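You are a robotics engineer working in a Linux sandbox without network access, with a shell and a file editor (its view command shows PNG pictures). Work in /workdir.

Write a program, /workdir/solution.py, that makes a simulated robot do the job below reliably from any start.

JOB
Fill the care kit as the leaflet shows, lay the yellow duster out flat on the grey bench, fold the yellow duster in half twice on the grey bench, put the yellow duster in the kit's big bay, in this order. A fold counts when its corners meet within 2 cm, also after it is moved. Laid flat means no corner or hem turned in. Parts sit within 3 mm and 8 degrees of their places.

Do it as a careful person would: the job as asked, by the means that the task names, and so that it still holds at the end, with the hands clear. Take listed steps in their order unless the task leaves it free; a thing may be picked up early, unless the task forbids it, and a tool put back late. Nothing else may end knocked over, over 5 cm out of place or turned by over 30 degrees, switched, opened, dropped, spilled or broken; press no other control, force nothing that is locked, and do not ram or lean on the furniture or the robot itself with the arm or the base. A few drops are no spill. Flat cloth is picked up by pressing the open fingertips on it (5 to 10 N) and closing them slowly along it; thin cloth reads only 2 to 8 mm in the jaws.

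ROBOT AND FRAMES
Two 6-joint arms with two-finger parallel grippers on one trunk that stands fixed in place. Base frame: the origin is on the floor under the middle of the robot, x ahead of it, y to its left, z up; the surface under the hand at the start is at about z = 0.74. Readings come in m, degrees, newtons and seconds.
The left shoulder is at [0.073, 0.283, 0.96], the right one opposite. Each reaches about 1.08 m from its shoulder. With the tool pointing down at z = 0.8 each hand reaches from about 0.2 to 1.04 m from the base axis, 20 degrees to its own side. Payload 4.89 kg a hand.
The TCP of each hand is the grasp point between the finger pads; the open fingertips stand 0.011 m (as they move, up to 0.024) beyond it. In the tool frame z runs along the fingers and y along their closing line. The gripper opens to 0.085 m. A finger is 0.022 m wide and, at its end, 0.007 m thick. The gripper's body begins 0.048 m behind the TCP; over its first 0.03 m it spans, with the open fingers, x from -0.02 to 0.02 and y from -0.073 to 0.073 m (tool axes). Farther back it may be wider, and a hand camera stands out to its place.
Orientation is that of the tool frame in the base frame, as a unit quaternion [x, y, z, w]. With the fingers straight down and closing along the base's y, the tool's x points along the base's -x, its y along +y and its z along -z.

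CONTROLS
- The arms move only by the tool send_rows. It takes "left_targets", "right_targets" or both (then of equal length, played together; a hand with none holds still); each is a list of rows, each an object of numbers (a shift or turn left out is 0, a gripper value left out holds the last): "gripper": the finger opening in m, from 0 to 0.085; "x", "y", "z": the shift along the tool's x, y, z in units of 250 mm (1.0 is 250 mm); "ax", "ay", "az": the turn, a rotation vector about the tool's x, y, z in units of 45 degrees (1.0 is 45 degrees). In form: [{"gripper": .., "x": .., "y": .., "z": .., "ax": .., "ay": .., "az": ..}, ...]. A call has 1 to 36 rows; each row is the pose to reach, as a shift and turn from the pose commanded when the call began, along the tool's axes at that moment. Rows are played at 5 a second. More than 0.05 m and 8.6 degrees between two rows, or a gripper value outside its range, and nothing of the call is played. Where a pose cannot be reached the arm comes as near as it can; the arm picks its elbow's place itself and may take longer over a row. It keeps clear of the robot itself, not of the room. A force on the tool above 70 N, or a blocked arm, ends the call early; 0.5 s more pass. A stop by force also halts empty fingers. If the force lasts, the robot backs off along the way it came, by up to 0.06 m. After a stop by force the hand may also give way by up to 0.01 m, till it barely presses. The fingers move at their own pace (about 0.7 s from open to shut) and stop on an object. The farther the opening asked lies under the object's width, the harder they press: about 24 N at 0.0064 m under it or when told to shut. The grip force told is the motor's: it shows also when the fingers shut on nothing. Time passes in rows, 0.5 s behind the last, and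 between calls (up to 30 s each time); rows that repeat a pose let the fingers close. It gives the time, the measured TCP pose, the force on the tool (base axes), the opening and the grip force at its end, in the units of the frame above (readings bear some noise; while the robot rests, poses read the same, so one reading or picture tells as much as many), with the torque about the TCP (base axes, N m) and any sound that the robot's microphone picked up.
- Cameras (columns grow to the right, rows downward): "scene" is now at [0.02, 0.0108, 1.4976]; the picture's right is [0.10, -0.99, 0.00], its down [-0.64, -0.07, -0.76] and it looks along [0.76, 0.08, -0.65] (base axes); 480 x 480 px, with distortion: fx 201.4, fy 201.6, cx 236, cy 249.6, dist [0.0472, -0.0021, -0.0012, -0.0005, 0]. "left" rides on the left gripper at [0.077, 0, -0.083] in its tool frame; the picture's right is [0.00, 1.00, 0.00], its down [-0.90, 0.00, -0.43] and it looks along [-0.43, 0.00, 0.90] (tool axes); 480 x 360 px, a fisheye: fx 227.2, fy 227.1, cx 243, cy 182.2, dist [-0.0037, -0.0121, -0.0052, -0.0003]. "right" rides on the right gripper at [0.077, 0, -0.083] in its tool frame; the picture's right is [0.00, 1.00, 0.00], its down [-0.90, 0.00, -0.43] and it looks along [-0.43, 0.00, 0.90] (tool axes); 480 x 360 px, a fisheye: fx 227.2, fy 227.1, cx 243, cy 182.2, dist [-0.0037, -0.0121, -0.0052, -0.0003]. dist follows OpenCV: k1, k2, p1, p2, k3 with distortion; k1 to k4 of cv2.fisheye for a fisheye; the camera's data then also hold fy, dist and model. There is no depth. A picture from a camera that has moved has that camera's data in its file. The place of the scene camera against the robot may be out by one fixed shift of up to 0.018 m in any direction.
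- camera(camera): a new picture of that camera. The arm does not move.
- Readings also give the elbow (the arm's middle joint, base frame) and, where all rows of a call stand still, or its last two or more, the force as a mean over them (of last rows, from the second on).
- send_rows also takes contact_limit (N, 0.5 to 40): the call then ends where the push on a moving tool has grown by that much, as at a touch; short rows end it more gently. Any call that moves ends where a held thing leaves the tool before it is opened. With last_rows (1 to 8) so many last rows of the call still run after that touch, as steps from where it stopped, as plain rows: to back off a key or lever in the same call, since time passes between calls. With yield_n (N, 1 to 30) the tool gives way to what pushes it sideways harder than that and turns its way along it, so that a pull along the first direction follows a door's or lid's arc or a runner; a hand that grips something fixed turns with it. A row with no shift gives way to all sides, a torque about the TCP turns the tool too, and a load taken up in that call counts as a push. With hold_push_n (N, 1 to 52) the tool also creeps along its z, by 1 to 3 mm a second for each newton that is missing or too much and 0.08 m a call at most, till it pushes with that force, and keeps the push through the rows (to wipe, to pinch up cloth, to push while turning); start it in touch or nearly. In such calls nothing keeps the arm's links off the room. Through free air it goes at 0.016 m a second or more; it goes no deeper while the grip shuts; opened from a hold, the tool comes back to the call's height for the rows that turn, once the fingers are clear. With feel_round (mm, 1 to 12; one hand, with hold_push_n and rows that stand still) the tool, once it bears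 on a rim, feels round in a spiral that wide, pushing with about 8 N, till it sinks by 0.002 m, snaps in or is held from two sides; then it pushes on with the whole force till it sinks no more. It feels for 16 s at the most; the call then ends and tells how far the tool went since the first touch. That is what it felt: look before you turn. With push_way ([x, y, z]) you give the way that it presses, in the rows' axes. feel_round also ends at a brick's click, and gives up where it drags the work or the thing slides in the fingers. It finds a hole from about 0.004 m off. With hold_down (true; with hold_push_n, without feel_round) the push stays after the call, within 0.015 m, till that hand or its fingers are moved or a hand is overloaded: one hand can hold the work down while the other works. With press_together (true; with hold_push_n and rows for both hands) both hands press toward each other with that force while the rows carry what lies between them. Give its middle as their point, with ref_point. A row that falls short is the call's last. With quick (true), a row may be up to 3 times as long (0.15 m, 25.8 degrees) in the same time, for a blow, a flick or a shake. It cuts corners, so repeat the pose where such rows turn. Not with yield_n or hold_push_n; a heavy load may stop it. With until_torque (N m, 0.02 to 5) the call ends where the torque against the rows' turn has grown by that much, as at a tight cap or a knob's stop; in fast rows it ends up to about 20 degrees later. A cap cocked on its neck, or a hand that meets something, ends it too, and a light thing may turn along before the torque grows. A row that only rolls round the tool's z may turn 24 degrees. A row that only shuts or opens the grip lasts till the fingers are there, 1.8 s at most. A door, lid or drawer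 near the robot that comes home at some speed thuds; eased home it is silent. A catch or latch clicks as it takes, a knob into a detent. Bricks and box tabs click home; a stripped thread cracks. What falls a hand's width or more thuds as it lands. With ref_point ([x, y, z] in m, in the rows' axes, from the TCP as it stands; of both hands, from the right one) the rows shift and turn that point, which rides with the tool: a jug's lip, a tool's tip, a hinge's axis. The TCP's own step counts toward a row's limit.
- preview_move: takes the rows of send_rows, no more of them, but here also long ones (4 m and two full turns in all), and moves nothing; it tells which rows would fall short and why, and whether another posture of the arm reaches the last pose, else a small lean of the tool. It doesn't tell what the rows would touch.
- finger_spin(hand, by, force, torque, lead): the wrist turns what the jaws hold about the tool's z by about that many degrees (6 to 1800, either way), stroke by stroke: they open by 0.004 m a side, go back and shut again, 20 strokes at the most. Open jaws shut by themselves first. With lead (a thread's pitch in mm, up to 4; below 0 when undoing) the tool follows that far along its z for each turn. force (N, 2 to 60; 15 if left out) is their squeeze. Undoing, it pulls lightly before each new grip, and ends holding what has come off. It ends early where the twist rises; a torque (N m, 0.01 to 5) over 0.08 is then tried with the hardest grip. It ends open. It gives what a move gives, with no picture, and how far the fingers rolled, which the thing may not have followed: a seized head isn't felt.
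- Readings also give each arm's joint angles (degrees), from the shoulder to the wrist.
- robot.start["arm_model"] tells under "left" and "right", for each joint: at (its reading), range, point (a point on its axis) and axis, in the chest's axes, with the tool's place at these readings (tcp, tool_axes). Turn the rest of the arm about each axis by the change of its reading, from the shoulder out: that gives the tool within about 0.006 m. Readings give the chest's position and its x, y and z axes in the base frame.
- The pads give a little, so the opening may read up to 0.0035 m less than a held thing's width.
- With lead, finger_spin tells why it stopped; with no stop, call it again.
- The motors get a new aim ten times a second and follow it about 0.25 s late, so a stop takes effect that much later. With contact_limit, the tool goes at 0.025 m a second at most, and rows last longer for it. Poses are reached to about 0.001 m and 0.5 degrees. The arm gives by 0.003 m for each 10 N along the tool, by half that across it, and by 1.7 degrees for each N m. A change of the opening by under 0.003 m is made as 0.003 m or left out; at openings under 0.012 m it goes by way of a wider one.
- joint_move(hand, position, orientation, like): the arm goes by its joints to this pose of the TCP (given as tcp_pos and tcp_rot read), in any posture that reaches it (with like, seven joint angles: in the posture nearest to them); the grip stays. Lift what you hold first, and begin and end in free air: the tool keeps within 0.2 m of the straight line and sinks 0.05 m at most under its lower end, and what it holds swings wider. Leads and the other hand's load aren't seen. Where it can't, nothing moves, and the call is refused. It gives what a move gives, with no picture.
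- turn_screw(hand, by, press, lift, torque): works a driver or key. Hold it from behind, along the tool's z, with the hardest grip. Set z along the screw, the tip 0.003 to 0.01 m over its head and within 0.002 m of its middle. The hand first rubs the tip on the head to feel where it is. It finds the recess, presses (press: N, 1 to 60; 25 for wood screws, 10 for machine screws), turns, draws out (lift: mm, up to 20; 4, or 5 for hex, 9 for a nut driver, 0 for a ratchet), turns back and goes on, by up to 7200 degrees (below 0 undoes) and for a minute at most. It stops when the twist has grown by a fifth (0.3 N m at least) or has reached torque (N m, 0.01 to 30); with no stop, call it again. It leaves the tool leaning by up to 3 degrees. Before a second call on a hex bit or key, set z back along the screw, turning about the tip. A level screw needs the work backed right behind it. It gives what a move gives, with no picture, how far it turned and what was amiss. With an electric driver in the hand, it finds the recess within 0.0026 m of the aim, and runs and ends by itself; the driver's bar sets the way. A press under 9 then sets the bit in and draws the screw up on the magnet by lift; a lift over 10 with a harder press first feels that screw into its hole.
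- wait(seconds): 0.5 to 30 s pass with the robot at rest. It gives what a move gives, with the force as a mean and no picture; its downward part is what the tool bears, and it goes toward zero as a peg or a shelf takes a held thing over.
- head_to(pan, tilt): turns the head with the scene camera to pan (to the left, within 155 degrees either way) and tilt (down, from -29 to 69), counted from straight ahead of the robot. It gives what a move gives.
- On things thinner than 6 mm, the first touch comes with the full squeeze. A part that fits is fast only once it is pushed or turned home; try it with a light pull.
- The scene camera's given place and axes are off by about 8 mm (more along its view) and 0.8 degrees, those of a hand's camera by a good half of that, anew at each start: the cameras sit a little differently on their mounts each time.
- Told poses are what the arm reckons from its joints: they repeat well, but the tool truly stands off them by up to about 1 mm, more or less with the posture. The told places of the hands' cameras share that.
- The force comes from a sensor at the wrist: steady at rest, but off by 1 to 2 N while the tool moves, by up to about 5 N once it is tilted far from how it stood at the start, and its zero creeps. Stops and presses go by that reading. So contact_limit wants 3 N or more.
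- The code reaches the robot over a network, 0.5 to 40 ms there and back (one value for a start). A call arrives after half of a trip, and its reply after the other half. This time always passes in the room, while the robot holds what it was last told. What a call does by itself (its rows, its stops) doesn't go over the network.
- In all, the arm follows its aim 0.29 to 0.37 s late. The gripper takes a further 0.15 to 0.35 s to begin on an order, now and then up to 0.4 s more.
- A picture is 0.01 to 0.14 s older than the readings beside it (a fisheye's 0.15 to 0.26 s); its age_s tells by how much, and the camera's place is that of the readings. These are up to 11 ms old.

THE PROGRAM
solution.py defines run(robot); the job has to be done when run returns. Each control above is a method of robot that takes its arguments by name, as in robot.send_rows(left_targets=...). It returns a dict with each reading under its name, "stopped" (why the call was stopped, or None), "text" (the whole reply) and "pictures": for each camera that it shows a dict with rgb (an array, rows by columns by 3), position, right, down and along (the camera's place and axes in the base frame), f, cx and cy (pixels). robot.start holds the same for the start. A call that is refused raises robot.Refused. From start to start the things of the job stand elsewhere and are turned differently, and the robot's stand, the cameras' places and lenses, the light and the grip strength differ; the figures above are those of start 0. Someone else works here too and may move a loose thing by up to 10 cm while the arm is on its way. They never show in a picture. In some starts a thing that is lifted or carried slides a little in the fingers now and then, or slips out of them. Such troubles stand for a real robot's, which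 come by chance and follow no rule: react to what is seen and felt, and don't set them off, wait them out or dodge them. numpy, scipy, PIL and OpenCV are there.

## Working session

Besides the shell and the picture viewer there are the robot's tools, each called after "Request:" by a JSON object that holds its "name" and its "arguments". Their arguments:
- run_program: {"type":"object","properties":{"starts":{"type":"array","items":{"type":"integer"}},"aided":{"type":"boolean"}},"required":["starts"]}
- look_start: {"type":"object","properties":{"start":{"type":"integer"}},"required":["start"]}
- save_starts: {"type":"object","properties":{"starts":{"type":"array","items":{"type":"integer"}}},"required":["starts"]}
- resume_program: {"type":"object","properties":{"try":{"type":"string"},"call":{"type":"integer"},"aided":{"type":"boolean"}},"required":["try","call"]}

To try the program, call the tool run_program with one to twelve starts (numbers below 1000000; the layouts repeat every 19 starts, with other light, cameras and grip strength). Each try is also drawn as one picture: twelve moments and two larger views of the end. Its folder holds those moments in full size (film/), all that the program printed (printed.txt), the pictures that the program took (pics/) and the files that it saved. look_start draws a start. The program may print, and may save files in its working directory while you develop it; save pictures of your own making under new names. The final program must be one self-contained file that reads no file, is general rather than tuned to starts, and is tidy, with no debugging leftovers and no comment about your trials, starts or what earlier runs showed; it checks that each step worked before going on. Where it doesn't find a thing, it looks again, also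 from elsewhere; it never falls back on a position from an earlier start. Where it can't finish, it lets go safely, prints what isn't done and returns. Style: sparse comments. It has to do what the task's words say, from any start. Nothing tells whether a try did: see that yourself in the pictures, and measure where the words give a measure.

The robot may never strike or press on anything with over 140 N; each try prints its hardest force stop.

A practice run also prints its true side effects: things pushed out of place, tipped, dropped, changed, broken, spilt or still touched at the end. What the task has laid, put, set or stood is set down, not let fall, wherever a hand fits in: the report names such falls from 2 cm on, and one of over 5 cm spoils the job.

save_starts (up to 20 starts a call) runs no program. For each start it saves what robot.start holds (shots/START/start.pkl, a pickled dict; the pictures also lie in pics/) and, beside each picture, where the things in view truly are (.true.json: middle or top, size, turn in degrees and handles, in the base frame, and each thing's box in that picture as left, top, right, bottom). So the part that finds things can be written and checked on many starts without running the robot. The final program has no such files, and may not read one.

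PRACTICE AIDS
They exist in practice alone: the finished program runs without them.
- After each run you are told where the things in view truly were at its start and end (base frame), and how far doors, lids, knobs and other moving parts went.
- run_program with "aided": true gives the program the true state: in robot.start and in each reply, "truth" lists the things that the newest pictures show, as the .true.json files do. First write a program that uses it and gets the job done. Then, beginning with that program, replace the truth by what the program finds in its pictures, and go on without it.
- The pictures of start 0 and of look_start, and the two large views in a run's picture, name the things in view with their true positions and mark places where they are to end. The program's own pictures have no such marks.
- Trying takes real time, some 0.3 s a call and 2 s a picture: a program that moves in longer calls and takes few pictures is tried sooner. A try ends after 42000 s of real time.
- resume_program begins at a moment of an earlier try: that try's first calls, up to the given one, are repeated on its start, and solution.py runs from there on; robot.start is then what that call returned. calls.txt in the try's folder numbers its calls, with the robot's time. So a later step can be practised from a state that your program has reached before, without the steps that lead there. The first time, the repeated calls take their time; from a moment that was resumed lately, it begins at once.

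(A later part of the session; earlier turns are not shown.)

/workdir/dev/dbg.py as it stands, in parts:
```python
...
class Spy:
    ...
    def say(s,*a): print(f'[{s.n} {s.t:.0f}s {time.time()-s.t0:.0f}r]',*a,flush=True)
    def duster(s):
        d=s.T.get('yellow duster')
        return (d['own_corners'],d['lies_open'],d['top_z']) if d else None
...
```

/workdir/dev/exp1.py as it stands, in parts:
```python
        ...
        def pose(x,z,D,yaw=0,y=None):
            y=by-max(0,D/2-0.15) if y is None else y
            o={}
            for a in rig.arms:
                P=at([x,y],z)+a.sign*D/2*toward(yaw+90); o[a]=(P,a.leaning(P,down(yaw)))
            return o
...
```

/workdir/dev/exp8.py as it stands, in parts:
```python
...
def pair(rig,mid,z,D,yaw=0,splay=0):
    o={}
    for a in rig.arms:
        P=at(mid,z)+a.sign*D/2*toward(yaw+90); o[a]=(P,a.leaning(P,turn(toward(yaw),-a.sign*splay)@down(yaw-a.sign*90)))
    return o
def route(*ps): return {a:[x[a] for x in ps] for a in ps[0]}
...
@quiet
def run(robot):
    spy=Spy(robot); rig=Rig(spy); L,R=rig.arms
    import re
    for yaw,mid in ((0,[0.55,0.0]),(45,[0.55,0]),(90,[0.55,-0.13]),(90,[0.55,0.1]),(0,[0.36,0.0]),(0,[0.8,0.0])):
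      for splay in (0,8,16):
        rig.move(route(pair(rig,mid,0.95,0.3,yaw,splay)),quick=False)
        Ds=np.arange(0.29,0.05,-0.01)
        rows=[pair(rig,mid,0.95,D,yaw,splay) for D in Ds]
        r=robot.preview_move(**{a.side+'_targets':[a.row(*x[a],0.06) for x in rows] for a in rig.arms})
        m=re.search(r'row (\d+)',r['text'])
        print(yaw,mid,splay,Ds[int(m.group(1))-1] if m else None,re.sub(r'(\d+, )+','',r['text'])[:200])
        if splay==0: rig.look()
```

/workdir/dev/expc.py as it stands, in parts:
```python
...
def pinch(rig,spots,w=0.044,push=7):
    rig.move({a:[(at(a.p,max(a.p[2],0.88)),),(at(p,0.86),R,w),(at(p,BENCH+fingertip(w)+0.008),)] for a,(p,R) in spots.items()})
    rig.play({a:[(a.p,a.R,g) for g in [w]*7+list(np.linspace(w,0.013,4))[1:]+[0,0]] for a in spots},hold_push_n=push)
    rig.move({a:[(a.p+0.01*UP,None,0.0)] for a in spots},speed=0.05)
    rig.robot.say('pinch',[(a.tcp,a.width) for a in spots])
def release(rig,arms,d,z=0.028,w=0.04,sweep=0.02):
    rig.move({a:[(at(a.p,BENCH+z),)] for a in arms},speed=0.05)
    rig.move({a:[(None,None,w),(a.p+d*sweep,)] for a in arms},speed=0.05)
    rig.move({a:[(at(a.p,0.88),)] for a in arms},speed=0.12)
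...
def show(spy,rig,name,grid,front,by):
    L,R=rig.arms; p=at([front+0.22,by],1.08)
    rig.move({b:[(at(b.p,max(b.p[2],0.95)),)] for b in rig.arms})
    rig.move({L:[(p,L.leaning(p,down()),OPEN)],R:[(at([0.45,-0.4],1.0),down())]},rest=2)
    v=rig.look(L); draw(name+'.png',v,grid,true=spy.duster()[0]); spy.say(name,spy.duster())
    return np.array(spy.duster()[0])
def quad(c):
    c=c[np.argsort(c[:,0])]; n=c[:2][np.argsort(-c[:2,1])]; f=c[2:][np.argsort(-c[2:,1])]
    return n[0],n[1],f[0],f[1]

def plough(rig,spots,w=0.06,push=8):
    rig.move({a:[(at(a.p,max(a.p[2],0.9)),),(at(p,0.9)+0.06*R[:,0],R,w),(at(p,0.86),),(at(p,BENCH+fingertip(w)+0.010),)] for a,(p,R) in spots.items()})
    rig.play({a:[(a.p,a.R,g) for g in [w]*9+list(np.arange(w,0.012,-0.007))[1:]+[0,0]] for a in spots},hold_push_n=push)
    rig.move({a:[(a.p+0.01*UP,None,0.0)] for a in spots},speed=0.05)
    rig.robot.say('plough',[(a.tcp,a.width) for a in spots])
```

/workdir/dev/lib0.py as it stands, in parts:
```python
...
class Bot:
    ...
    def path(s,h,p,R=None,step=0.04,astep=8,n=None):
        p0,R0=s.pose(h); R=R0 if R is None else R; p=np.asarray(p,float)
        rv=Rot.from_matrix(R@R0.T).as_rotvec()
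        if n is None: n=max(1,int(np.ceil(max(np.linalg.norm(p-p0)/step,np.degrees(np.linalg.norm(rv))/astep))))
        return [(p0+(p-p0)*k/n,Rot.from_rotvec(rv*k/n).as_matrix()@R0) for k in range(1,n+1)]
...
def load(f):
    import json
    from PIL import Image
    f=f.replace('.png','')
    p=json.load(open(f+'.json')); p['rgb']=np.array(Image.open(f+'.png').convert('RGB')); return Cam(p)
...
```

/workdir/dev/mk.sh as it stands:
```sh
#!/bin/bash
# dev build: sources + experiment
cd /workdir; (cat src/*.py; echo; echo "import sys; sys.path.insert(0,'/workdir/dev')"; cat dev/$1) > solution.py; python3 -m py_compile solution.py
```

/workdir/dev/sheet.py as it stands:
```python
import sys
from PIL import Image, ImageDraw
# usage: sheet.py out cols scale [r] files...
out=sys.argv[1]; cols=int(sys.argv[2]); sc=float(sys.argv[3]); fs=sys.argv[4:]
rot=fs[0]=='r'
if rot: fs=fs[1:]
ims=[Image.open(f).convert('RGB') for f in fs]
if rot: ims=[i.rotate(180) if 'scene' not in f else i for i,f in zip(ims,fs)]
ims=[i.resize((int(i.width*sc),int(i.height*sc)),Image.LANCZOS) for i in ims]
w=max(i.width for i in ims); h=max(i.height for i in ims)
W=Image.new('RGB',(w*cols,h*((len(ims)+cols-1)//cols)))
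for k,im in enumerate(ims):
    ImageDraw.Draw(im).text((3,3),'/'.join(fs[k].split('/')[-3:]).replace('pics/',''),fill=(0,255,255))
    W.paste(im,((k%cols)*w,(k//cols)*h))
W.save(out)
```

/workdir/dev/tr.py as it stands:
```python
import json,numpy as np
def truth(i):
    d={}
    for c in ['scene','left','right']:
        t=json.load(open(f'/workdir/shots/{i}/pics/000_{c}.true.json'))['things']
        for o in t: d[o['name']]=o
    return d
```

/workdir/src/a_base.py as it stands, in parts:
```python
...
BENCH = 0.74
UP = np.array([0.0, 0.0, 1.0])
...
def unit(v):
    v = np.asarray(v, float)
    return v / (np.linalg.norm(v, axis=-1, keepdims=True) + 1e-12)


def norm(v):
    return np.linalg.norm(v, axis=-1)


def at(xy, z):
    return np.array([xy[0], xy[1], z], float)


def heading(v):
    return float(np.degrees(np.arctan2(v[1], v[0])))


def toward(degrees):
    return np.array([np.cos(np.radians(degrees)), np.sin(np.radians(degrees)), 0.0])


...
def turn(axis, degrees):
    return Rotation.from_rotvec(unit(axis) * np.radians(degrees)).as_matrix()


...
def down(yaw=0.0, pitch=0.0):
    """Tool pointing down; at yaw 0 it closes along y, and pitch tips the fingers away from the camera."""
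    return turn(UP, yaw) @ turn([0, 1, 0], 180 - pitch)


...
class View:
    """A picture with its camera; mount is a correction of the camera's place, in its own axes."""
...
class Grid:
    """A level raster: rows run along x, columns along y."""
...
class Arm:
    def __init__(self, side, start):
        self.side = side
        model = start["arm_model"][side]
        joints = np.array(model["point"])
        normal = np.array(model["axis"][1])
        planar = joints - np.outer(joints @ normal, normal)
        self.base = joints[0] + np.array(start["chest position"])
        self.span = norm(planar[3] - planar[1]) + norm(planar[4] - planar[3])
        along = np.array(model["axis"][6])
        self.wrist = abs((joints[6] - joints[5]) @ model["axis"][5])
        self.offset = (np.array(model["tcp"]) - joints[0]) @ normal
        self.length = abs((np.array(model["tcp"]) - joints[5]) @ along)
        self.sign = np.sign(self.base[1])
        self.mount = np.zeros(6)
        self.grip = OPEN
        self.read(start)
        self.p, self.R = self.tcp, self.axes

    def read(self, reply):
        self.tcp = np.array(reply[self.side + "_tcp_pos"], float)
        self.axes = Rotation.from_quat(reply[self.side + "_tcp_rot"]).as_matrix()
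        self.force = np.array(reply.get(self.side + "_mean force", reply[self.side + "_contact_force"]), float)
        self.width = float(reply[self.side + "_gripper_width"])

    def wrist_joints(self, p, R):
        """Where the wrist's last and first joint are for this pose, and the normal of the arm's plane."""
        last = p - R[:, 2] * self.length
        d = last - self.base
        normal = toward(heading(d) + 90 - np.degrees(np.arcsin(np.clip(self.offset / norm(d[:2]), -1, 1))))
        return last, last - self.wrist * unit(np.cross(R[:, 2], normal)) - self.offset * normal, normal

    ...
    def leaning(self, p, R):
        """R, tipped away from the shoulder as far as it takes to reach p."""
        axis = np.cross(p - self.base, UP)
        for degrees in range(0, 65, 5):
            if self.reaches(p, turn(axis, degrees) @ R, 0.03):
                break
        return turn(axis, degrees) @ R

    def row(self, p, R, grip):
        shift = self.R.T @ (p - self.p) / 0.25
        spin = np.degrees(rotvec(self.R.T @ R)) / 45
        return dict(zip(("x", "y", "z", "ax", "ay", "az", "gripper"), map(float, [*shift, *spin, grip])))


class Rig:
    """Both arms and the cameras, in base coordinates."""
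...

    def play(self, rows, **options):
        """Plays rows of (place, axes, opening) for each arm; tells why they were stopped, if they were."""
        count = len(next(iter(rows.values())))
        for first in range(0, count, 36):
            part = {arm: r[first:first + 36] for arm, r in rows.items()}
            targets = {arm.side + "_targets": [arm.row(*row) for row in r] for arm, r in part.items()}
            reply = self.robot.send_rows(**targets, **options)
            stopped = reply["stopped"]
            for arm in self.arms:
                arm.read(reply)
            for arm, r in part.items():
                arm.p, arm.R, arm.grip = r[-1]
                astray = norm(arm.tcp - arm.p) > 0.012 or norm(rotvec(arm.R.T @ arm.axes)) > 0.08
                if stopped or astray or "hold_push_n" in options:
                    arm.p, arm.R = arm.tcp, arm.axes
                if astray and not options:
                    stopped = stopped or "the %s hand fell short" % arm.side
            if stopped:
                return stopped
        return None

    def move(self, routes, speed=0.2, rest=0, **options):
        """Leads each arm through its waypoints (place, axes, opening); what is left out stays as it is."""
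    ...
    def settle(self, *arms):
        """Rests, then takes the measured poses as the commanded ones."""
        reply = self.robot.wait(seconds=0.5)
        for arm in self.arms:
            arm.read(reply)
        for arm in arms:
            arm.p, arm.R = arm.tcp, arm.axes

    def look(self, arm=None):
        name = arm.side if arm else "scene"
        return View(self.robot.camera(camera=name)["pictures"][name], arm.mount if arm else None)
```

View /workdir/dev/a.png

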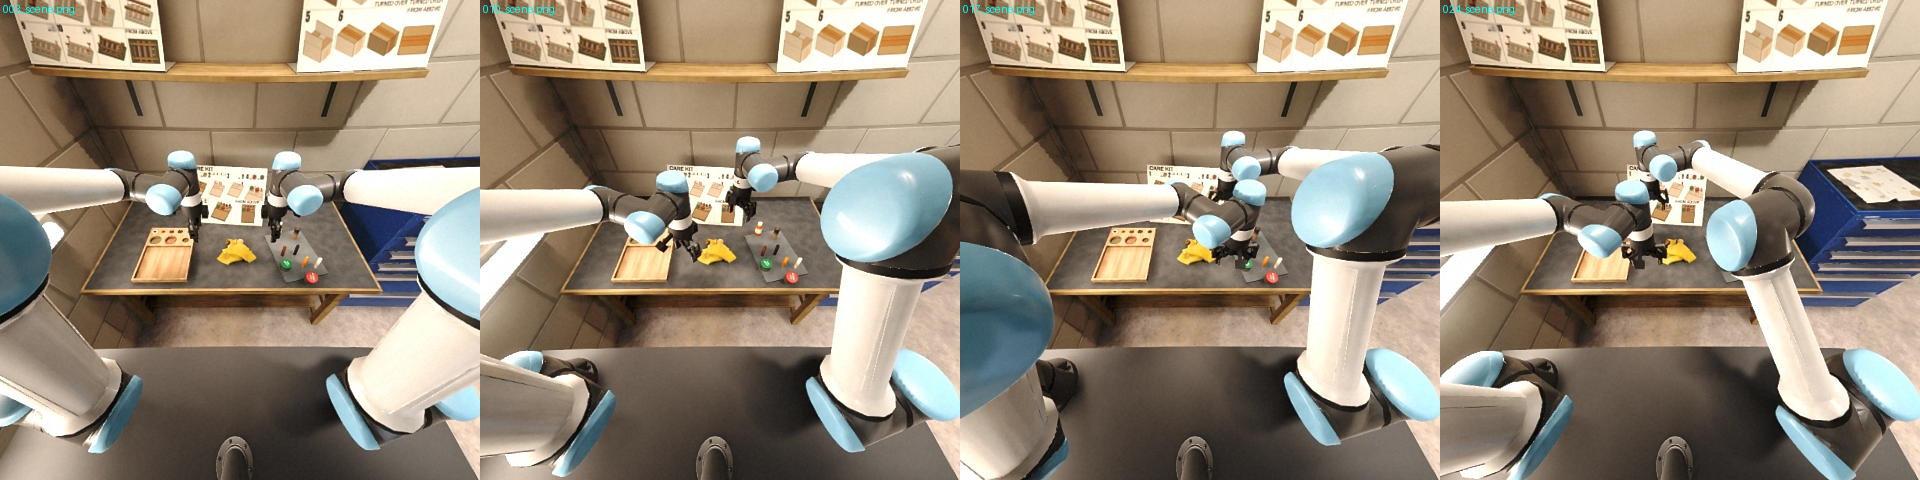

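```bash
cd /workdir; python3 - <<'EOF'
import pickle,numpy as np
np.set_printoptions(precision=3,suppress=True)
s=pickle.load(open('shots/2/start.pkl','rb'))
for k in ('left','right'):
    m=s['arm_model'][k]; print({a:np.array(b) for a,b in m.items()}); print(s[k+'_elbow'])
s=open('src/a_base.py').read()
s=s.replace('''        self.span = norm(planar[3] - planar[1]) + norm(planar[4] - planar[3])
''','''        self.links = norm(planar[3] - planar[1]), norm(planar[4] - planar[3])
        self.span = sum(self.links)
''')
s=s.replace('''    def row(self, p, R, grip):''','''    def balls(self, p, R):
        """Balls (middle, radius) that fill the arm at this pose."""
        last, first, normal = self.wrist_joints(p, R)
        side = np.sign(self.offset) * normal
        upper, fore = self.links
        d = min(norm(first - self.base), self.span)
        ahead = (upper ** 2 - fore ** 2 + d ** 2) / (2 * d)
        way = unit(first - self.base)
        elbow = self.base + ahead * way + np.sqrt(max(upper ** 2 - ahead ** 2, 0)) * unit(UP - way * way[2])
        knee = first + self.offset * normal
        x, y, z = R.T
        limbs = [(self.base + 0.138 * side, elbow + 0.138 * side, 0.065), (elbow, elbow + 0.16 * side, 0.065),
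                 (elbow, first, 0.045), (first - 0.02 * side, knee, 0.042),
                 (knee + 0.02 * unit(knee - last), last, 0.042), (last - 0.02 * z, p - 0.1 * z, 0.042),
                 (p - 0.06 * z - 0.055 * y, p - 0.06 * z + 0.055 * y, 0.02), (p - 0.083 * z + 0.075 * x, p - 0.1 * z, 0.025),
                 (p - 0.06 * z, p + 0.01 * z, 0.018)]
        return (np.concatenate([np.linspace(a, b, 9) for a, b, _ in limbs]),
                np.repeat([radius for *_, radius in limbs], 9))

    def row(self, p, R, grip):''')
s=s.replace('''    def play(self, rows''','''    def gap(self, poses):
        """The room between the arms at these poses; an arm left out stays where it is."""
        (a, ra), (b, rb) = (arm.balls(*poses.get(arm, (arm.p, arm.R))[:2]) for arm in self.arms)
        return (norm(a[:, None] - b) - ra[:, None] - rb).min()

    def play(self, rows''')
open('src/a_base.py','w').write(s)
s=open('dev/expc.py').read()
open('dev/exp8.py','w').write(s+'''
@quiet
def run(robot):
    spy=Spy(robot); rig=Rig(robot); L,R=rig.arms
    for yaw,mid,splay in ((0,[0.55,0.0],0),(0,[0.4,0.0],0),(0,[0.8,0.0],0),(0,[0.55,0.0],8),(30,[0.55,0],0),(60,[0.55,0],0),(90,[0.55,0.1],0),(90,[0.55,0],0),(90,[0.55,-0.13],0),(45,[0.55,0],0),(0,[0.55,0],0),(-45,[0.7,0],0),(-90,[0.7,0],0),(-90,[0.55,-0.13],0)):
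        rig.move(route(pair(rig,mid,0.95,0.32,yaw,splay)),quick=False)
        for D in np.arange(0.3,0.05,-0.02):
            if rig.gap(pair(rig,mid,0.95,D,yaw,splay))>0.07: continue
            st=rig.move(route(pair(rig,mid,0.95,D,yaw,splay)),quick=False,speed=0.05)
            e=max(norm(a.tcp-pair(rig,mid,0.95,D,yaw,splay)[a][0]) for a in rig.arms)
            if st or e>0.003: break
        print(yaw,mid,splay,round(D,3),'D',norm(L.tcp-R.tcp).round(3),'gap',rig.gap({a:(a.tcp,a.axes) for a in rig.arms}).round(3),e.round(3),(st or '')[:70])
        rig.settle(L,R); rig.move(route(pair(rig,mid,0.95,0.32,yaw,splay)),quick=False)
''')
EOF
dev/mk.sh exp8.py
```

```text
{'at': array([ 2.94, 16.21,  0.  , 80.45, 96.64, 89.97,  2.93]), 'range': array([[-170.,  170.],
       [ -95.,  112.],
       [   0.,    0.],
       [   2.,  164.],
       [ -66.,  273.],
       [-170.,  170.],
       [-175.,  175.]]), 'point': array([[0.06 , 0.42 , 0.   ],
       [0.053, 0.282, 0.   ],
       [0.053, 0.282, 0.   ],
       [0.178, 0.407, 0.408],
       [0.567, 0.387, 0.363],
       [0.56 , 0.26 , 0.363],
       [0.66 , 0.255, 0.263]]), 'axis': array([[ 0.   ,  0.   , -1.   ],
       [ 0.051,  0.999,  0.   ],
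       [ 0.   ,  0.   ,  0.   ],
       [ 0.051,  0.999,  0.   ],
       [-0.051, -0.999,  0.   ],
       [ 0.999, -0.051, -0.   ],
       [ 0.   ,  0.001,  1.   ]]), 'slides': array([False, False, False, False, False, False, False]), 'tcp': array([0.66 , 0.255, 0.12 ]), 'tool_axes': array([[-1.   ,  0.   ,  0.   ],
       [ 0.   ,  1.   , -0.001],
       [-0.   , -0.001, -1.   ]])}
[0.1778, 0.4069, 1.3678]
{'at': array([ -6.73,  19.61,   0.  ,  88.15, 107.85,  90.13,  -6.87]), 'range': array([[-170.,  170.],
       [ -95.,  112.],
       [   0.,    0.],
       [   2.,  164.],
       [ -66.,  273.],
       [-170.,  170.],
       [-175.,  175.]]), 'point': array([[ 0.06 , -0.42 ,  0.   ],
       [ 0.076, -0.283,  0.   ],
       [ 0.076, -0.283,  0.   ],
       [ 0.203, -0.43 ,  0.4  ],
       [ 0.573, -0.473,  0.281],
       [ 0.588, -0.347,  0.281],
       [ 0.688, -0.359,  0.181]]), 'axis': array([[ 0.   ,  0.   ,  1.   ],
       [ 0.117,  0.993,  0.   ],
       [ 0.   ,  0.   ,  0.   ],
       [ 0.117,  0.993,  0.   ],
       [-0.117, -0.993,  0.   ],
       [-0.993,  0.117, -0.002],
       [ 0.001, -0.002, -1.   ]]), 'slides': array([False, False, False, False, False, False, False]), 'tcp': array([ 0.688, -0.36 ,  0.039]), 'tool_axes': array([[-1.   , -0.003, -0.001],
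       [-0.003,  1.   , -0.002],
       [ 0.001, -0.002, -1.   ]])}
[0.2029, -0.4301, 1.36]
```

Request:
{"name": "run_program", "arguments": {"starts": [2]}}

```text
start 2: the program ran to its end; ended at 125 s after 96 calls; force stops 0; side effects: none; picture: runs/016_start2/film.png
truly, at the start (base frame, m): green wax tin middle [0.511, -0.24, 0.766], turned 22.0 degrees; red wax tin middle [0.444, -0.337, 0.764], turned 176.0 degrees; oil bottle middle [0.732, -0.236, 0.79], turned -5.0 degrees; cream filler stick middle [0.514, -0.383, 0.783], turned -76.0 degrees; orange filler stick middle [0.52, -0.326, 0.783], turned -76.0 degrees; brown filler stick middle [0.586, -0.238, 0.783], turned -76.0 degrees; black filler stick middle [0.591, -0.3, 0.783], turned -76.0 degrees; round wax brush middle [0.699, -0.319, 0.788], turned 16.0 degrees; yellow duster middle [0.604, -0.014, 0.762], its own corners [[0.658, 0.052, 0.741], [0.701, -0.037, 0.741], [0.585, 0.015, 0.797], [0.57, 0.09, 0.741]], 20% lying open; grey bench top [0.745, 0.01, 0.74], turned -90.0 degrees; kit's big bay top [0.544, 0.335, 0.746], turned -90.0 degrees; polish parts board middle [0.601, -0.298, 0.744], turned -76.0 degrees; care kit tray middle [0.605, 0.335, 0.751], turned -90.0 degrees; care kit leaflet middle [0.915, 0.045, 0.873], turned -95.0 degrees
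truly, at the end (base frame, m): green wax tin middle [0.511, -0.24, 0.766], turned 22.0 degrees; red wax tin middle [0.444, -0.337, 0.764], turned 176.0 degrees; oil bottle middle [0.732, -0.236, 0.79], turned -5.0 degrees; cream filler stick middle [0.514, -0.383, 0.783], turned -76.0 degrees; orange filler stick middle [0.52, -0.326, 0.783], turned -76.0 degrees; brown filler stick middle [0.586, -0.238, 0.783], turned -76.0 degrees; black filler stick middle [0.591, -0.3, 0.783], turned -76.0 degrees; round wax brush middle [0.699, -0.319, 0.788], turned 16.0 degrees; yellow duster middle [0.604, -0.014, 0.762], its own corners [[0.658, 0.052, 0.741], [0.701, -0.037, 0.741], [0.585, 0.015, 0.797], [0.57, 0.09, 0.741]], 20% lying open; grey bench top [0.745, 0.01, 0.74], turned -90.0 degrees; kit's big bay top [0.544, 0.335, 0.746], turned -90.0 degrees; polish parts board middle [0.601, -0.298, 0.744], turned -76.0 degrees; care kit leaflet middle [0.915, 0.045, 0.873], turned -95.0 degrees
```

```bash
cd /workdir; cat runs/016_start2/log.txt | cut -c1-260
```

```text
0 [0.55, 0.0] 0 0.08 D 0.095 gap 0.023 0.008 
0 [0.4, 0.0] 0 0.14 D 0.127 gap 0.01 0.007 
0 [0.8, 0.0] 0 0.1 D 0.104 gap 0.021 0.003 
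0 [0.55, 0.0] 8 0.06 D 0.07 gap 0.025 0.006 
30 [0.55, 0] 0 0.14 D 0.128 gap 0.012 0.007 
60 [0.55, 0] 0 0.08 D 0.103 gap 0.007 0.012 stopped in row 1 (left hand): the arm was blocked (hand on the other a
90 [0.55, 0.1] 0 0.14 D 0.148 gap -0.005 0.008 
90 [0.55, 0] 0 0.16 D 0.18 gap 0.004 0.01 stopped in row 1 (left hand): the arm was blocked (arm near the other 
90 [0.55, -0.13] 0 0.18 D 0.2 gap 0.005 0.01 stopped in row 1 (left hand): the arm was blocked (arm near the other 
45 [0.55, 0] 0 0.08 D 0.097 gap 0.022 0.01 
0 [0.55, 0] 0 0.14 D 0.133 gap 0.034 0.006 
-45 [0.7, 0] 0 0.08 D 0.099 gap 0.022 0.014 
-90 [0.7, 0] 0 0.26 D 0.253 gap 0.03 0.006 
-90 [0.55, -0.13] 0 0.12 D 0.142 gap -0.002 0.012 stopped in row 1 (left hand): the arm was blocked (arm near the other 
```

```bash
cd /workdir; cat > dev/off.py <<'EOF'
import pickle,glob,sys,types,json,numpy as np
sys.path.insert(0,'/workdir/dev')
np.set_printoptions(precision=4,suppress=True,linewidth=200)
exec('\n'.join(open(f).read() for f in sorted(glob.glob('/workdir/src/*.py'))))
def fake(i):
    r=types.SimpleNamespace(start=pickle.load(open(f'/workdir/shots/{i}/start.pkl','rb'))); return Rig(r)
def loadview(f,mount=None):
    from PIL import Image
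    f=f.replace('.png',''); p=json.load(open(f+'.json')); p['rgb']=np.array(Image.open(f+'.png').convert('RGB')); return View(p,mount)
from tr import truth
EOF
python3 - <<'EOF'
import sys; sys.path.insert(0,'dev')
from off import *
rig=fake(2); L,R=rig.arms
print(L.offset,R.offset,L.links,L.wrist)
def pair(rig,mid,z,D,yaw=0,splay=0):
    o={}
    for a in rig.arms:
        P=at(mid,z)+a.sign*D/2*toward(yaw+90); o[a]=(P,a.leaning(P,turn(toward(yaw),-a.sign*splay)@down(yaw-a.sign*90)))
    return o
for x in (0.3,0.35,0.4,0.55):
  for z in (0.77,0.95,1.07):
    print(x,z,[rig.gap(pair(rig,[x,y],z,0.12,0,s)).round(3) for s in (0,8) for y in (-0.07,0,0.13)])
P=pair(rig,[0.4,0],0.95,0.127); (a,ra),(b,rb)=(arm.balls(*P[arm]) for arm in rig.arms); d=norm(a[:,None]-b)-ra[:,None]-rb; i,j=np.unravel_index(d.argmin(),d.shape); print(i//9,j//9,a[i],b[j])
EOF
```

```text
-0.13419497999999996 0.13345036999999996 (np.float64(0.42499484778250124), np.float64(0.39206308095898723)) 0.10007689
0.3 0.77 [np.float64(0.036), np.float64(0.036), np.float64(0.078), np.float64(0.064), np.float64(0.064), np.float64(0.076)]
0.3 0.95 [np.float64(0.036), np.float64(0.036), np.float64(0.036), np.float64(0.064), np.float64(0.064), np.float64(0.064)]
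0.3 1.07 [np.float64(0.036), np.float64(0.036), np.float64(0.036), np.float64(0.064), np.float64(0.064), np.float64(0.064)]
0.35 0.77 [np.float64(0.036), np.float64(0.036), np.float64(0.036), np.float64(0.064), np.float64(0.064), np.float64(0.064)]
0.35 0.95 [np.float64(0.036), np.float64(0.036), np.float64(0.036), np.float64(0.064), np.float64(0.064), np.float64(0.064)]
0.35 1.07 [np.float64(0.036), np.float64(0.036), np.float64(0.036), np.float64(0.064), np.float64(0.064), np.float64(0.064)]
0.4 0.77 [np.float64(0.036), np.float64(0.036), np.float64(0.036), np.float64(0.064), np.float64(0.064), np.float64(0.064)]
0.4 0.95 [np.float64(0.036), np.float64(0.036), np.float64(0.036), np.float64(0.064), np.float64(0.064), np.float64(0.064)]
0.4 1.07 [np.float64(0.036), np.float64(0.036), np.float64(0.036), np.float64(0.064), np.float64(0.064), np.float64(0.064)]
0.55 0.77 [np.float64(0.036), np.float64(0.036), np.float64(0.036), np.float64(0.064), np.float64(0.064), np.float64(0.064)]
0.55 0.95 [np.float64(0.036), np.float64(0.036), np.float64(0.036), np.float64(0.064), np.float64(0.064), np.float64(0.064)]
0.55 1.07 [np.float64(0.036), np.float64(0.036), np.float64(0.036), np.float64(0.064), np.float64(0.064), np.float64(0.064)]
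5 5 [0.4    0.0635 1.05  ] [ 0.4    -0.0635  1.05  ]
```

```bash
cd /workdir; python3 - <<'EOF'
s=open('src/a_base.py').read()
s=s.replace('''                if stopped or astray or "hold_push_n" in options:''','''                rested = len(r) > 2 and norm(r[-1][0] - r[-3][0]) < 1e-6 and norm(arm.force) < 4
                if stopped or astray or rested or "hold_push_n" in options:''')
open('src/a_base.py','w').write(s)
s=open('dev/expc.py').read()
open('dev/exp9.py','w').write(s+'''
@quiet
def run(robot):
    spy=Spy(robot); rig=Rig(spy); L,R=rig.arms
    bx,by=.745,.01; front=bx-.34
    grid=Grid([front-0.03,by-0.25],[front+0.42,by+0.47],0.001)
    rig.move({a:[(at([0.55,a.sign*0.25],0.95),down())] for a in rig.arms})
    rig.look(); nl,nr,fl,fr=quad(np.array(spy.duster()[0]))
    mn,mf=(nl+nr)/2,(fl+fr)/2; u=unit(at(mf-mn,0)); yaw=heading(u)
    p,q=mn+u*0.014,mf-u*0.014; D=norm(p-q); mid=(p+q)/2
    def two(y,z,x=front+0.185): return {L:(at([x-D/2,y],z),down()),R:(at([x+D/2,y],z),down())}
    rig.move({L:[(at(p,0.95)+[0,0.1,0],)],R:[(at(q,0.95)-[0,0.1,0],)]})
    pinch(rig,{L:(p,down(yaw)),R:(q,down(yaw))}); print(rig.gap({}))
    rig.move(route(two(mid[1],0.95,mid[0])),speed=0.12)
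    h=BENCH+0.024+0.135
    rig.move(route(two(by-0.16,0.95),two(by-0.16,h+0.012)),speed=0.12,rest=3); rig.look(); spy.say('hang',spy.duster(),rig.gap({}))
    rig.move(route(two(by-0.04,h-0.015),two(by+0.085,0.785),two(by+0.10,0.78)),speed=0.1)
    rig.look(); spy.say('laid',spy.duster())
    release(rig,rig.arms,toward(90),0.036,0.04,0.03)
    rig.move({R:[(at([0.6,-0.25],0.95),)]})
    c=show(spy,rig,'fold1',grid,front,by)
''')
EOF
dev/mk.sh exp9.py
```

```text
(no output)
```

Request:
{"name": "resume_program", "arguments": {"try": "011_start2", "call": 60, "aided": true}}

```text
start 2: the program ran to its end; ended at 160 s after 18 calls; force stops 0; side effects: none; picture: runs/017_start2/film.png
truly, at the start (base frame, m): green wax tin middle [0.511, -0.24, 0.766], turned 22.0 degrees; red wax tin middle [0.444, -0.337, 0.764], turned 176.0 degrees; oil bottle middle [0.732, -0.236, 0.79], turned -5.0 degrees; cream filler stick middle [0.514, -0.383, 0.783], turned -76.0 degrees; orange filler stick middle [0.52, -0.326, 0.783], turned -76.0 degrees; brown filler stick middle [0.586, -0.238, 0.783], turned -76.0 degrees; black filler stick middle [0.591, -0.3, 0.783], turned -76.0 degrees; round wax brush middle [0.699, -0.319, 0.788], turned 16.0 degrees; yellow duster middle [0.604, -0.014, 0.762], its own corners [[0.658, 0.052, 0.741], [0.701, -0.037, 0.741], [0.585, 0.015, 0.797], [0.57, 0.09, 0.741]], 20% lying open; grey bench top [0.745, 0.01, 0.74], turned -90.0 degrees; kit's big bay top [0.544, 0.335, 0.746], turned -90.0 degrees; polish parts board middle [0.601, -0.298, 0.744], turned -76.0 degrees; care kit tray middle [0.605, 0.335, 0.751], turned -90.0 degrees; care kit leaflet middle [0.915, 0.045, 0.873], turned -95.0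 degrees
truly, at the end (base frame, m): green wax tin middle [0.511, -0.24, 0.766], turned 22.0 degrees; red wax tin middle [0.444, -0.337, 0.764], turned 176.0 degrees; oil bottle middle [0.732, -0.236, 0.79], turned -5.0 degrees; cream filler stick middle [0.514, -0.383, 0.783], turned -76.0 degrees; orange filler stick middle [0.52, -0.326, 0.783], turned -76.0 degrees; brown filler stick middle [0.586, -0.238, 0.783], turned -76.0 degrees; black filler stick middle [0.591, -0.3, 0.783], turned -76.0 degrees; round wax brush middle [0.699, -0.319, 0.788], turned 16.0 degrees; yellow duster middle [0.589, 0.046, 0.743], its own corners [[0.746, -0.029, 0.744], [0.434, -0.027, 0.744], [0.429, -0.022, 0.741], [0.746, -0.021, 0.742]], 49% lying open; grey bench top [0.745, 0.01, 0.74], turned -90.0 degrees; kit's big bay top [0.544, 0.335, 0.746], turned -90.0 degrees; polish parts board middle [0.601, -0.298, 0.744], turned -76.0 degrees; care kit leaflet middle [0.915, 0.045, 0.873], turned -95.0 degrees
```

```bash
cd /workdir; cat runs/017_start2/log.txt | cut -c1-260; tail -2 runs/017_start2/calls.txt
```

```text
[6 140s 28r] pinch [(array([0.4346, 0.0104, 0.7726]), 0.0024), (array([0.7057, 0.0068, 0.7718]), 0.0024)]
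0.08723321998214839
[9 145s 55r] hang ([[0.738, -0.171, 0.749], [0.436, -0.147, 0.745], [0.434, -0.141, 0.741], [0.742, -0.133, 0.744]], 0.12, 0.899) 0.07204251829264777
[11 149s 75r] laid ([[0.747, -0.028, 0.744], [0.434, -0.027, 0.744], [0.429, -0.022, 0.741], [0.746, -0.02, 0.741]], 0.48, 0.772)
[18 160s 96r] fold1 ([[0.746, -0.029, 0.744], [0.434, -0.027, 0.744], [0.429, -0.022, 0.741], [0.746, -0.021, 0.742]], 0.49, 0.756)
77 160.2 s send_rows
78 160.2 s camera
```

View /workdir/runs/017_start2/fold1.png

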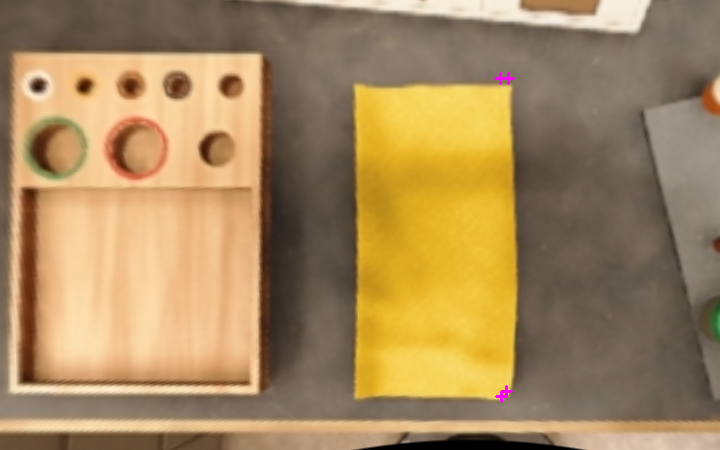

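```bash
cd /workdir; python3 - <<'EOF'
s=open('dev/expc.py').read()
open('dev/exp7.py','w').write(s+'''
@quiet
def run(robot):
    spy=Spy(robot); rig=Rig(spy); L,R=rig.arms
    bx,by=.745,.01; front=bx-.34
    grid=Grid([front-0.03,by-0.25],[front+0.42,by+0.47],0.001)
    rig.move({a:[(at([0.5,0.05+a.sign*0.2],0.95),down(-a.sign*90))] for a in rig.arms},rest=2)
    rig.look(); c=np.array(spy.duster()[0]); cn,cf=c[1:3].mean(0),c[[0,3]].mean(0)
    u=unit(at(cf-cn,0)); lf=np.cross(UP,u); yaw=heading(u)
    T=turn(np.cross(UP,-u),4)
    q,p=cn+u*0.022+lf*0.015,cn+u*0.022+lf*(0.152-0.015); D=norm(p-q); mid=(p+q)/2; y=mid[1]
    plough(rig,{L:(p,T@down(yaw-90)),R:(q,T@down(yaw+90))})
    rig.look(L); rig.look(R); print(spy.duster())
    rig.move(route(pair(rig,mid+u*0.08,0.95,D,yaw),pair(rig,mid+u*0.1,1.07,D,yaw),pair(rig,[front-0.05,y],1.07,D),pair(rig,[front-0.05,y],0.99,D)),speed=0.15,rest=2)
    rig.look(); spy.say('hang',spy.duster())
    rig.move(route(pair(rig,[front+0.1,y],0.95,D),pair(rig,[front+0.26,y],0.88,D)),speed=0.1)
    rig.look(L); rig.look(R); rig.look(); c=np.array(spy.duster()[0]); spy.say('half',spy.duster())
    t=c[[0,3]].mean(0)
    rig.move(route(pair(rig,[t[0]+0.15,y],0.88,D),pair(rig,[t[0]+0.08,y],0.83,D),pair(rig,[t[0]+0.04,y],0.785,D)),speed=0.08)
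    rig.look(L); rig.look(R);rig.look(); spy.say('laid',spy.duster())
    release(rig,rig.arms,toward(0),0.031,0.044,0.0)
    rig.move({R:[(at([0.6,-0.25],0.95),)]})
    c=show(spy,rig,'fold2',grid,front,by)
''')
EOF
dev/mk.sh exp7.py
```

```text
(no output)
```

Request:
{"name": "resume_program", "arguments": {"try": "017_start2", "call": 78, "aided": true}}

```text
start 2: the program ran to its end; ended at 208 s after 24 calls; force stops 0; side effects: none; picture: runs/018_start2/film.png
truly, at the start (base frame, m): green wax tin middle [0.511, -0.24, 0.766], turned 22.0 degrees; red wax tin middle [0.444, -0.337, 0.764], turned 176.0 degrees; oil bottle middle [0.732, -0.236, 0.79], turned -5.0 degrees; cream filler stick middle [0.514, -0.383, 0.783], turned -76.0 degrees; orange filler stick middle [0.52, -0.326, 0.783], turned -76.0 degrees; brown filler stick middle [0.586, -0.238, 0.783], turned -76.0 degrees; black filler stick middle [0.591, -0.3, 0.783], turned -76.0 degrees; round wax brush middle [0.699, -0.319, 0.788], turned 16.0 degrees; yellow duster middle [0.604, -0.014, 0.762], its own corners [[0.658, 0.052, 0.741], [0.701, -0.037, 0.741], [0.585, 0.015, 0.797], [0.57, 0.09, 0.741]], 20% lying open; grey bench top [0.745, 0.01, 0.74], turned -90.0 degrees; kit's big bay top [0.544, 0.335, 0.746], turned -90.0 degrees; polish parts board middle [0.601, -0.298, 0.744], turned -76.0 degrees; care kit tray middle [0.605, 0.335, 0.751], turned -90.0 degrees; care kit leaflet middle [0.915, 0.045, 0.873], turned -95.0 degrees
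truly, at the end (base frame, m): green wax tin middle [0.511, -0.24, 0.766], turned 22.0 degrees; red wax tin middle [0.444, -0.337, 0.764], turned 176.0 degrees; oil bottle middle [0.732, -0.236, 0.79], turned -5.0 degrees; cream filler stick middle [0.514, -0.383, 0.783], turned -76.0 degrees; orange filler stick middle [0.52, -0.326, 0.783], turned -76.0 degrees; brown filler stick middle [0.586, -0.238, 0.783], turned -76.0 degrees; black filler stick middle [0.591, -0.3, 0.783], turned -76.0 degrees; round wax brush middle [0.699, -0.319, 0.788], turned 16.0 degrees; yellow duster middle [0.532, 0.052, 0.746], its own corners [[0.476, -0.044, 0.741], [0.484, -0.025, 0.744], [0.492, -0.024, 0.743], [0.452, -0.007, 0.741]], 27% lying open; grey bench top [0.745, 0.01, 0.74], turned -90.0 degrees; kit's big bay top [0.544, 0.335, 0.746], turned -90.0 degrees; polish parts board middle [0.601, -0.298, 0.744], turned -76.0 degrees; care kit leaflet middle [0.915, 0.045, 0.873], turned -95.0 degrees
```

```bash
cd /workdir; cat runs/018_start2/log.txt | cut -c1-260; cd runs/018_start2/pics; python3 /workdir/dev/sheet.py /workdir/dev/a.png 4 0.9 $(ls *left.png *right.png | sort | tail -7) ../fold2.png
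```

```text
[5 183s 133r] plough [(array([0.4552, 0.1127, 0.7743]), 0.0036), (array([ 0.4544, -0.0088,  0.7732]), 0.0032)]
([[0.724, -0.035, 0.744], [0.455, -0.025, 0.759], [0.456, -0.022, 0.749], [0.728, -0.024, 0.743]], 0.44, 0.776)
[9 189s 178r] hang ([[0.365, -0.034, 0.697], [0.355, -0.027, 0.974], [0.355, -0.024, 0.964], [0.343, 0.0, 0.68]], 0.05, 0.991)
[13 193s 210r] half ([[0.469, -0.045, 0.741], [0.665, -0.027, 0.866], [0.665, -0.024, 0.856], [0.449, -0.007, 0.741]], 0.37, 0.883)
[17 196s 239r] laid ([[0.469, -0.045, 0.741], [0.499, -0.027, 0.771], [0.499, -0.024, 0.761], [0.449, -0.007, 0.741]], 0.27, 0.788)
[24 208s 270r] fold2 ([[0.476, -0.044, 0.741], [0.484, -0.025, 0.744], [0.492, -0.024, 0.743], [0.452, -0.007, 0.741]], 0.27, 0.765)
```

View /workdir/dev/a.png

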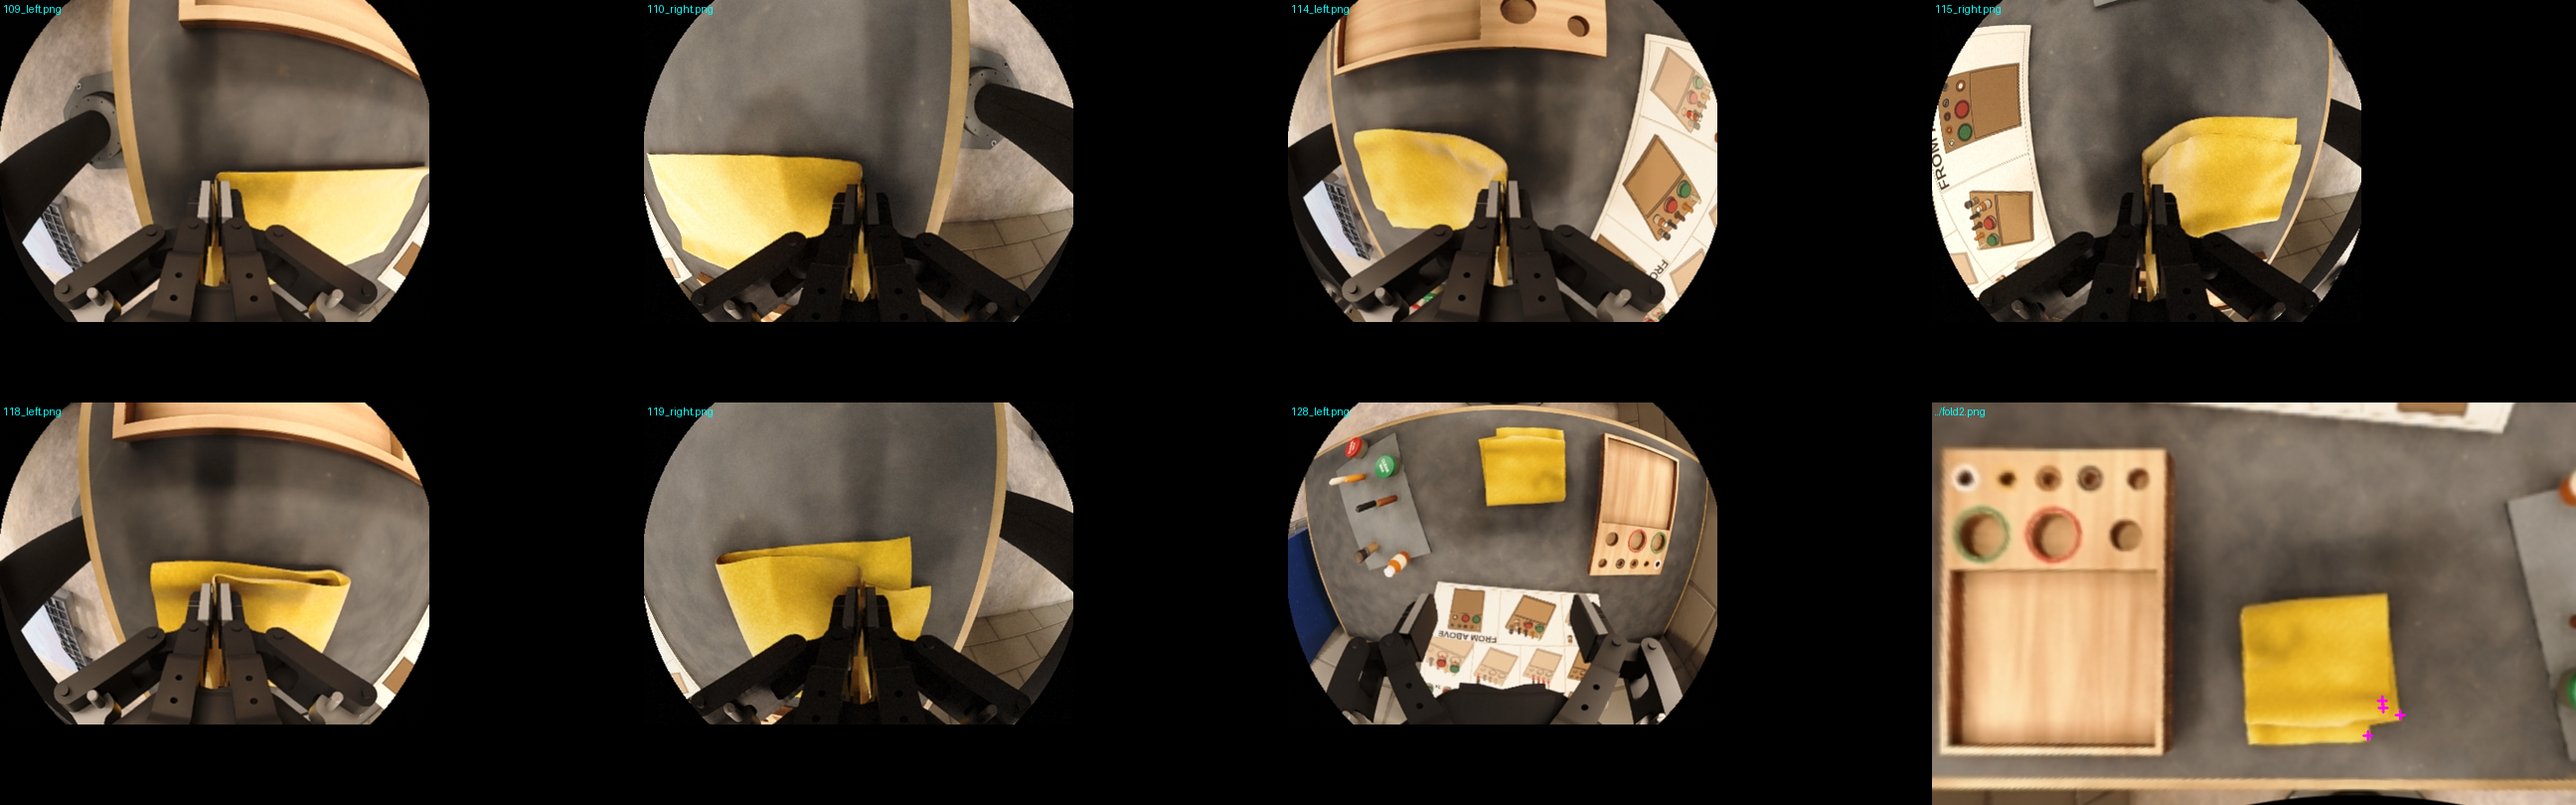

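```bash
cd /workdir; python3 - <<'EOF'
s=open('dev/expc.py').read()
open('dev/exp7.py','w').write(s+'''
@quiet
def run(robot):
    spy=Spy(robot); rig=Rig(spy); L,R=rig.arms
    bx,by=.745,.01; front=bx-.34
    grid=Grid([front-0.03,by-0.25],[front+0.42,by+0.47],0.001)
    rig.move({a:[(at([0.5,0.05+a.sign*0.2],0.95),down(-a.sign*90))] for a in rig.arms},rest=2)
    rig.look(); c=np.array(spy.duster()[0]); cn,cf=c[1:3].mean(0),c[[0,3]].mean(0)
    u=unit(at(cf-cn,0)); lf=np.cross(UP,u); yaw=heading(u)
    T=turn(np.cross(UP,-u),5); w=0.04; d=0.028-w/2
    q,p=cn+u*d+lf*0.015,cn+u*d+lf*(0.152-0.015); D=norm(p-q); mid=(p+q)/2; y=mid[1]
    plough(rig,{L:(p,T@down(yaw-90)),R:(q,T@down(yaw+90))},w)
    rig.look(L); rig.look(R); print(spy.duster())
    def two(s,z,lean): return {L:(at(p+u*s,z),turn(lf,lean)@down(yaw-90)),R:(at(q+u*s,z),turn(lf,lean)@down(yaw+90))}
    rig.move(route(two(0.04,0.82,0),two(0.15,0.88,0),two(0.25,0.82,15),two(0.295,0.785,30)),speed=0.1,rest=1)
    rig.look(L); rig.look(R); spy.say('laid',spy.duster())
    rig.move({a:[(None,None,0.03)] for a in rig.arms},rest=1)
    rig.look(L); rig.look(R); spy.say('open',spy.duster())
    rig.move(route(two(0.33,0.79,30),two(0.33,0.9,0)),speed=0.1)
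    rig.move({R:[(at([0.6,-0.25],0.95),)]})
    c=show(spy,rig,'fold2',grid,front,by)
''')
EOF
dev/mk.sh exp7.py
```

```text
(no output)
```

Request:
{"name": "resume_program", "arguments": {"try": "017_start2", "call": 78, "aided": true}}

```text
start 2: the program ran to its end; ended at 185 s after 14 calls; force stops 0; side effects: duster is still touched; picture: runs/019_start2/film.png
truly, at the start (base frame, m): green wax tin middle [0.511, -0.24, 0.766], turned 22.0 degrees; red wax tin middle [0.444, -0.337, 0.764], turned 176.0 degrees; oil bottle middle [0.732, -0.236, 0.79], turned -5.0 degrees; cream filler stick middle [0.514, -0.383, 0.783], turned -76.0 degrees; orange filler stick middle [0.52, -0.326, 0.783], turned -76.0 degrees; brown filler stick middle [0.586, -0.238, 0.783], turned -76.0 degrees; black filler stick middle [0.591, -0.3, 0.783], turned -76.0 degrees; round wax brush middle [0.699, -0.319, 0.788], turned 16.0 degrees; yellow duster middle [0.604, -0.014, 0.762], its own corners [[0.658, 0.052, 0.741], [0.701, -0.037, 0.741], [0.585, 0.015, 0.797], [0.57, 0.09, 0.741]], 20% lying open; grey bench top [0.745, 0.01, 0.74], turned -90.0 degrees; kit's big bay top [0.544, 0.335, 0.746], turned -90.0 degrees; polish parts board middle [0.601, -0.298, 0.744], turned -76.0 degrees; care kit tray middle [0.605, 0.335, 0.751], turned -90.0 degrees; care kit leaflet middle [0.915, 0.045, 0.873], turned -95.0 degrees
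truly, at the end (base frame, m): green wax tin middle [0.511, -0.24, 0.766], turned 22.0 degrees; red wax tin middle [0.444, -0.337, 0.764], turned 176.0 degrees; oil bottle middle [0.732, -0.236, 0.79], turned -5.0 degrees; cream filler stick middle [0.514, -0.383, 0.783], turned -76.0 degrees; brown filler stick middle [0.586, -0.238, 0.783], turned -76.0 degrees; yellow duster middle [0.671, 0.042, 0.744], its own corners [[0.729, -0.039, 0.743], [0.756, -0.027, 0.755], [0.752, -0.02, 0.753], [0.728, -0.031, 0.741]], 28% lying open; grey bench top [0.745, 0.01, 0.74], turned -90.0 degrees; kit's big bay top [0.544, 0.335, 0.746], turned -90.0 degrees; care kit leaflet middle [0.915, 0.045, 0.873], turned -95.0 degrees; care kit tray middle [0.605, 0.335, 0.751], turned -90.0 degrees; polish parts board middle [0.601, -0.298, 0.744], turned -76.0 degrees
```

```bash
cd /workdir; cat runs/019_start2/log.txt | cut -c1-260; cd runs/019_start2/pics; python3 /workdir/dev/sheet.py /workdir/dev/a.png 4 0.66 $(ls *left.png *right.png | sort | tail -7) ../fold2.png
```

```text
[5 177s 71r] plough [(array([0.4408, 0.1126, 0.7735]), 0.0024), (array([ 0.4413, -0.0101,  0.773 ]), 0.0056)]
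([[0.728, -0.039, 0.744], [0.442, -0.028, 0.751], [0.443, -0.021, 0.748], [0.728, -0.031, 0.742]], 0.48, 0.764)
[10 182s 102r] laid ([[0.729, -0.038, 0.743], [0.721, -0.029, 0.764], [0.72, -0.022, 0.761], [0.729, -0.031, 0.741]], 0.24, 0.775)
[13 183s 110r] open ([[0.729, -0.038, 0.744], [0.728, -0.021, 0.78], [0.723, -0.017, 0.773], [0.729, -0.031, 0.742]], 0.25, 0.78)
   [14] send_rows: right hand out of reach, approached as far as the arm can: row 2 (row 2: joint 3 at its end (1 is at the shoulder); short by 0.015 m and 0.0 degrees)
Traceback (most recent call last):
  File "/workdir/dev/dbg.py", line 7, in run
    try: f(robot)
         ~^^^^^^^
  File "solution.py", line 356, in run
    rig.move(route(two(0.33,0.79,30),two(0.33,0.9,0)),speed=0.1)
    ~~~~~~~~^^^^^^^^^^^^^^^^^^^^^^^^^^^^^^^^^^^^^^^^^^^^^^^^^^^^
  File "solution.py", line 253, in move
    raise Trouble(stopped)
<run_path>.Trouble: the left hand fell shortTraceback (most recent call last):
  File "/workdir/dev/sheet.py", line 7, in <module>
    ims=[Image.open(f).convert('RGB') for f in fs]
         ~~~~~~~~~~^^^
    fp = builtins.open(filename, "rb")
FileNotFoundError: [Errno 2] No such file or directory: '../fold2.png'
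```

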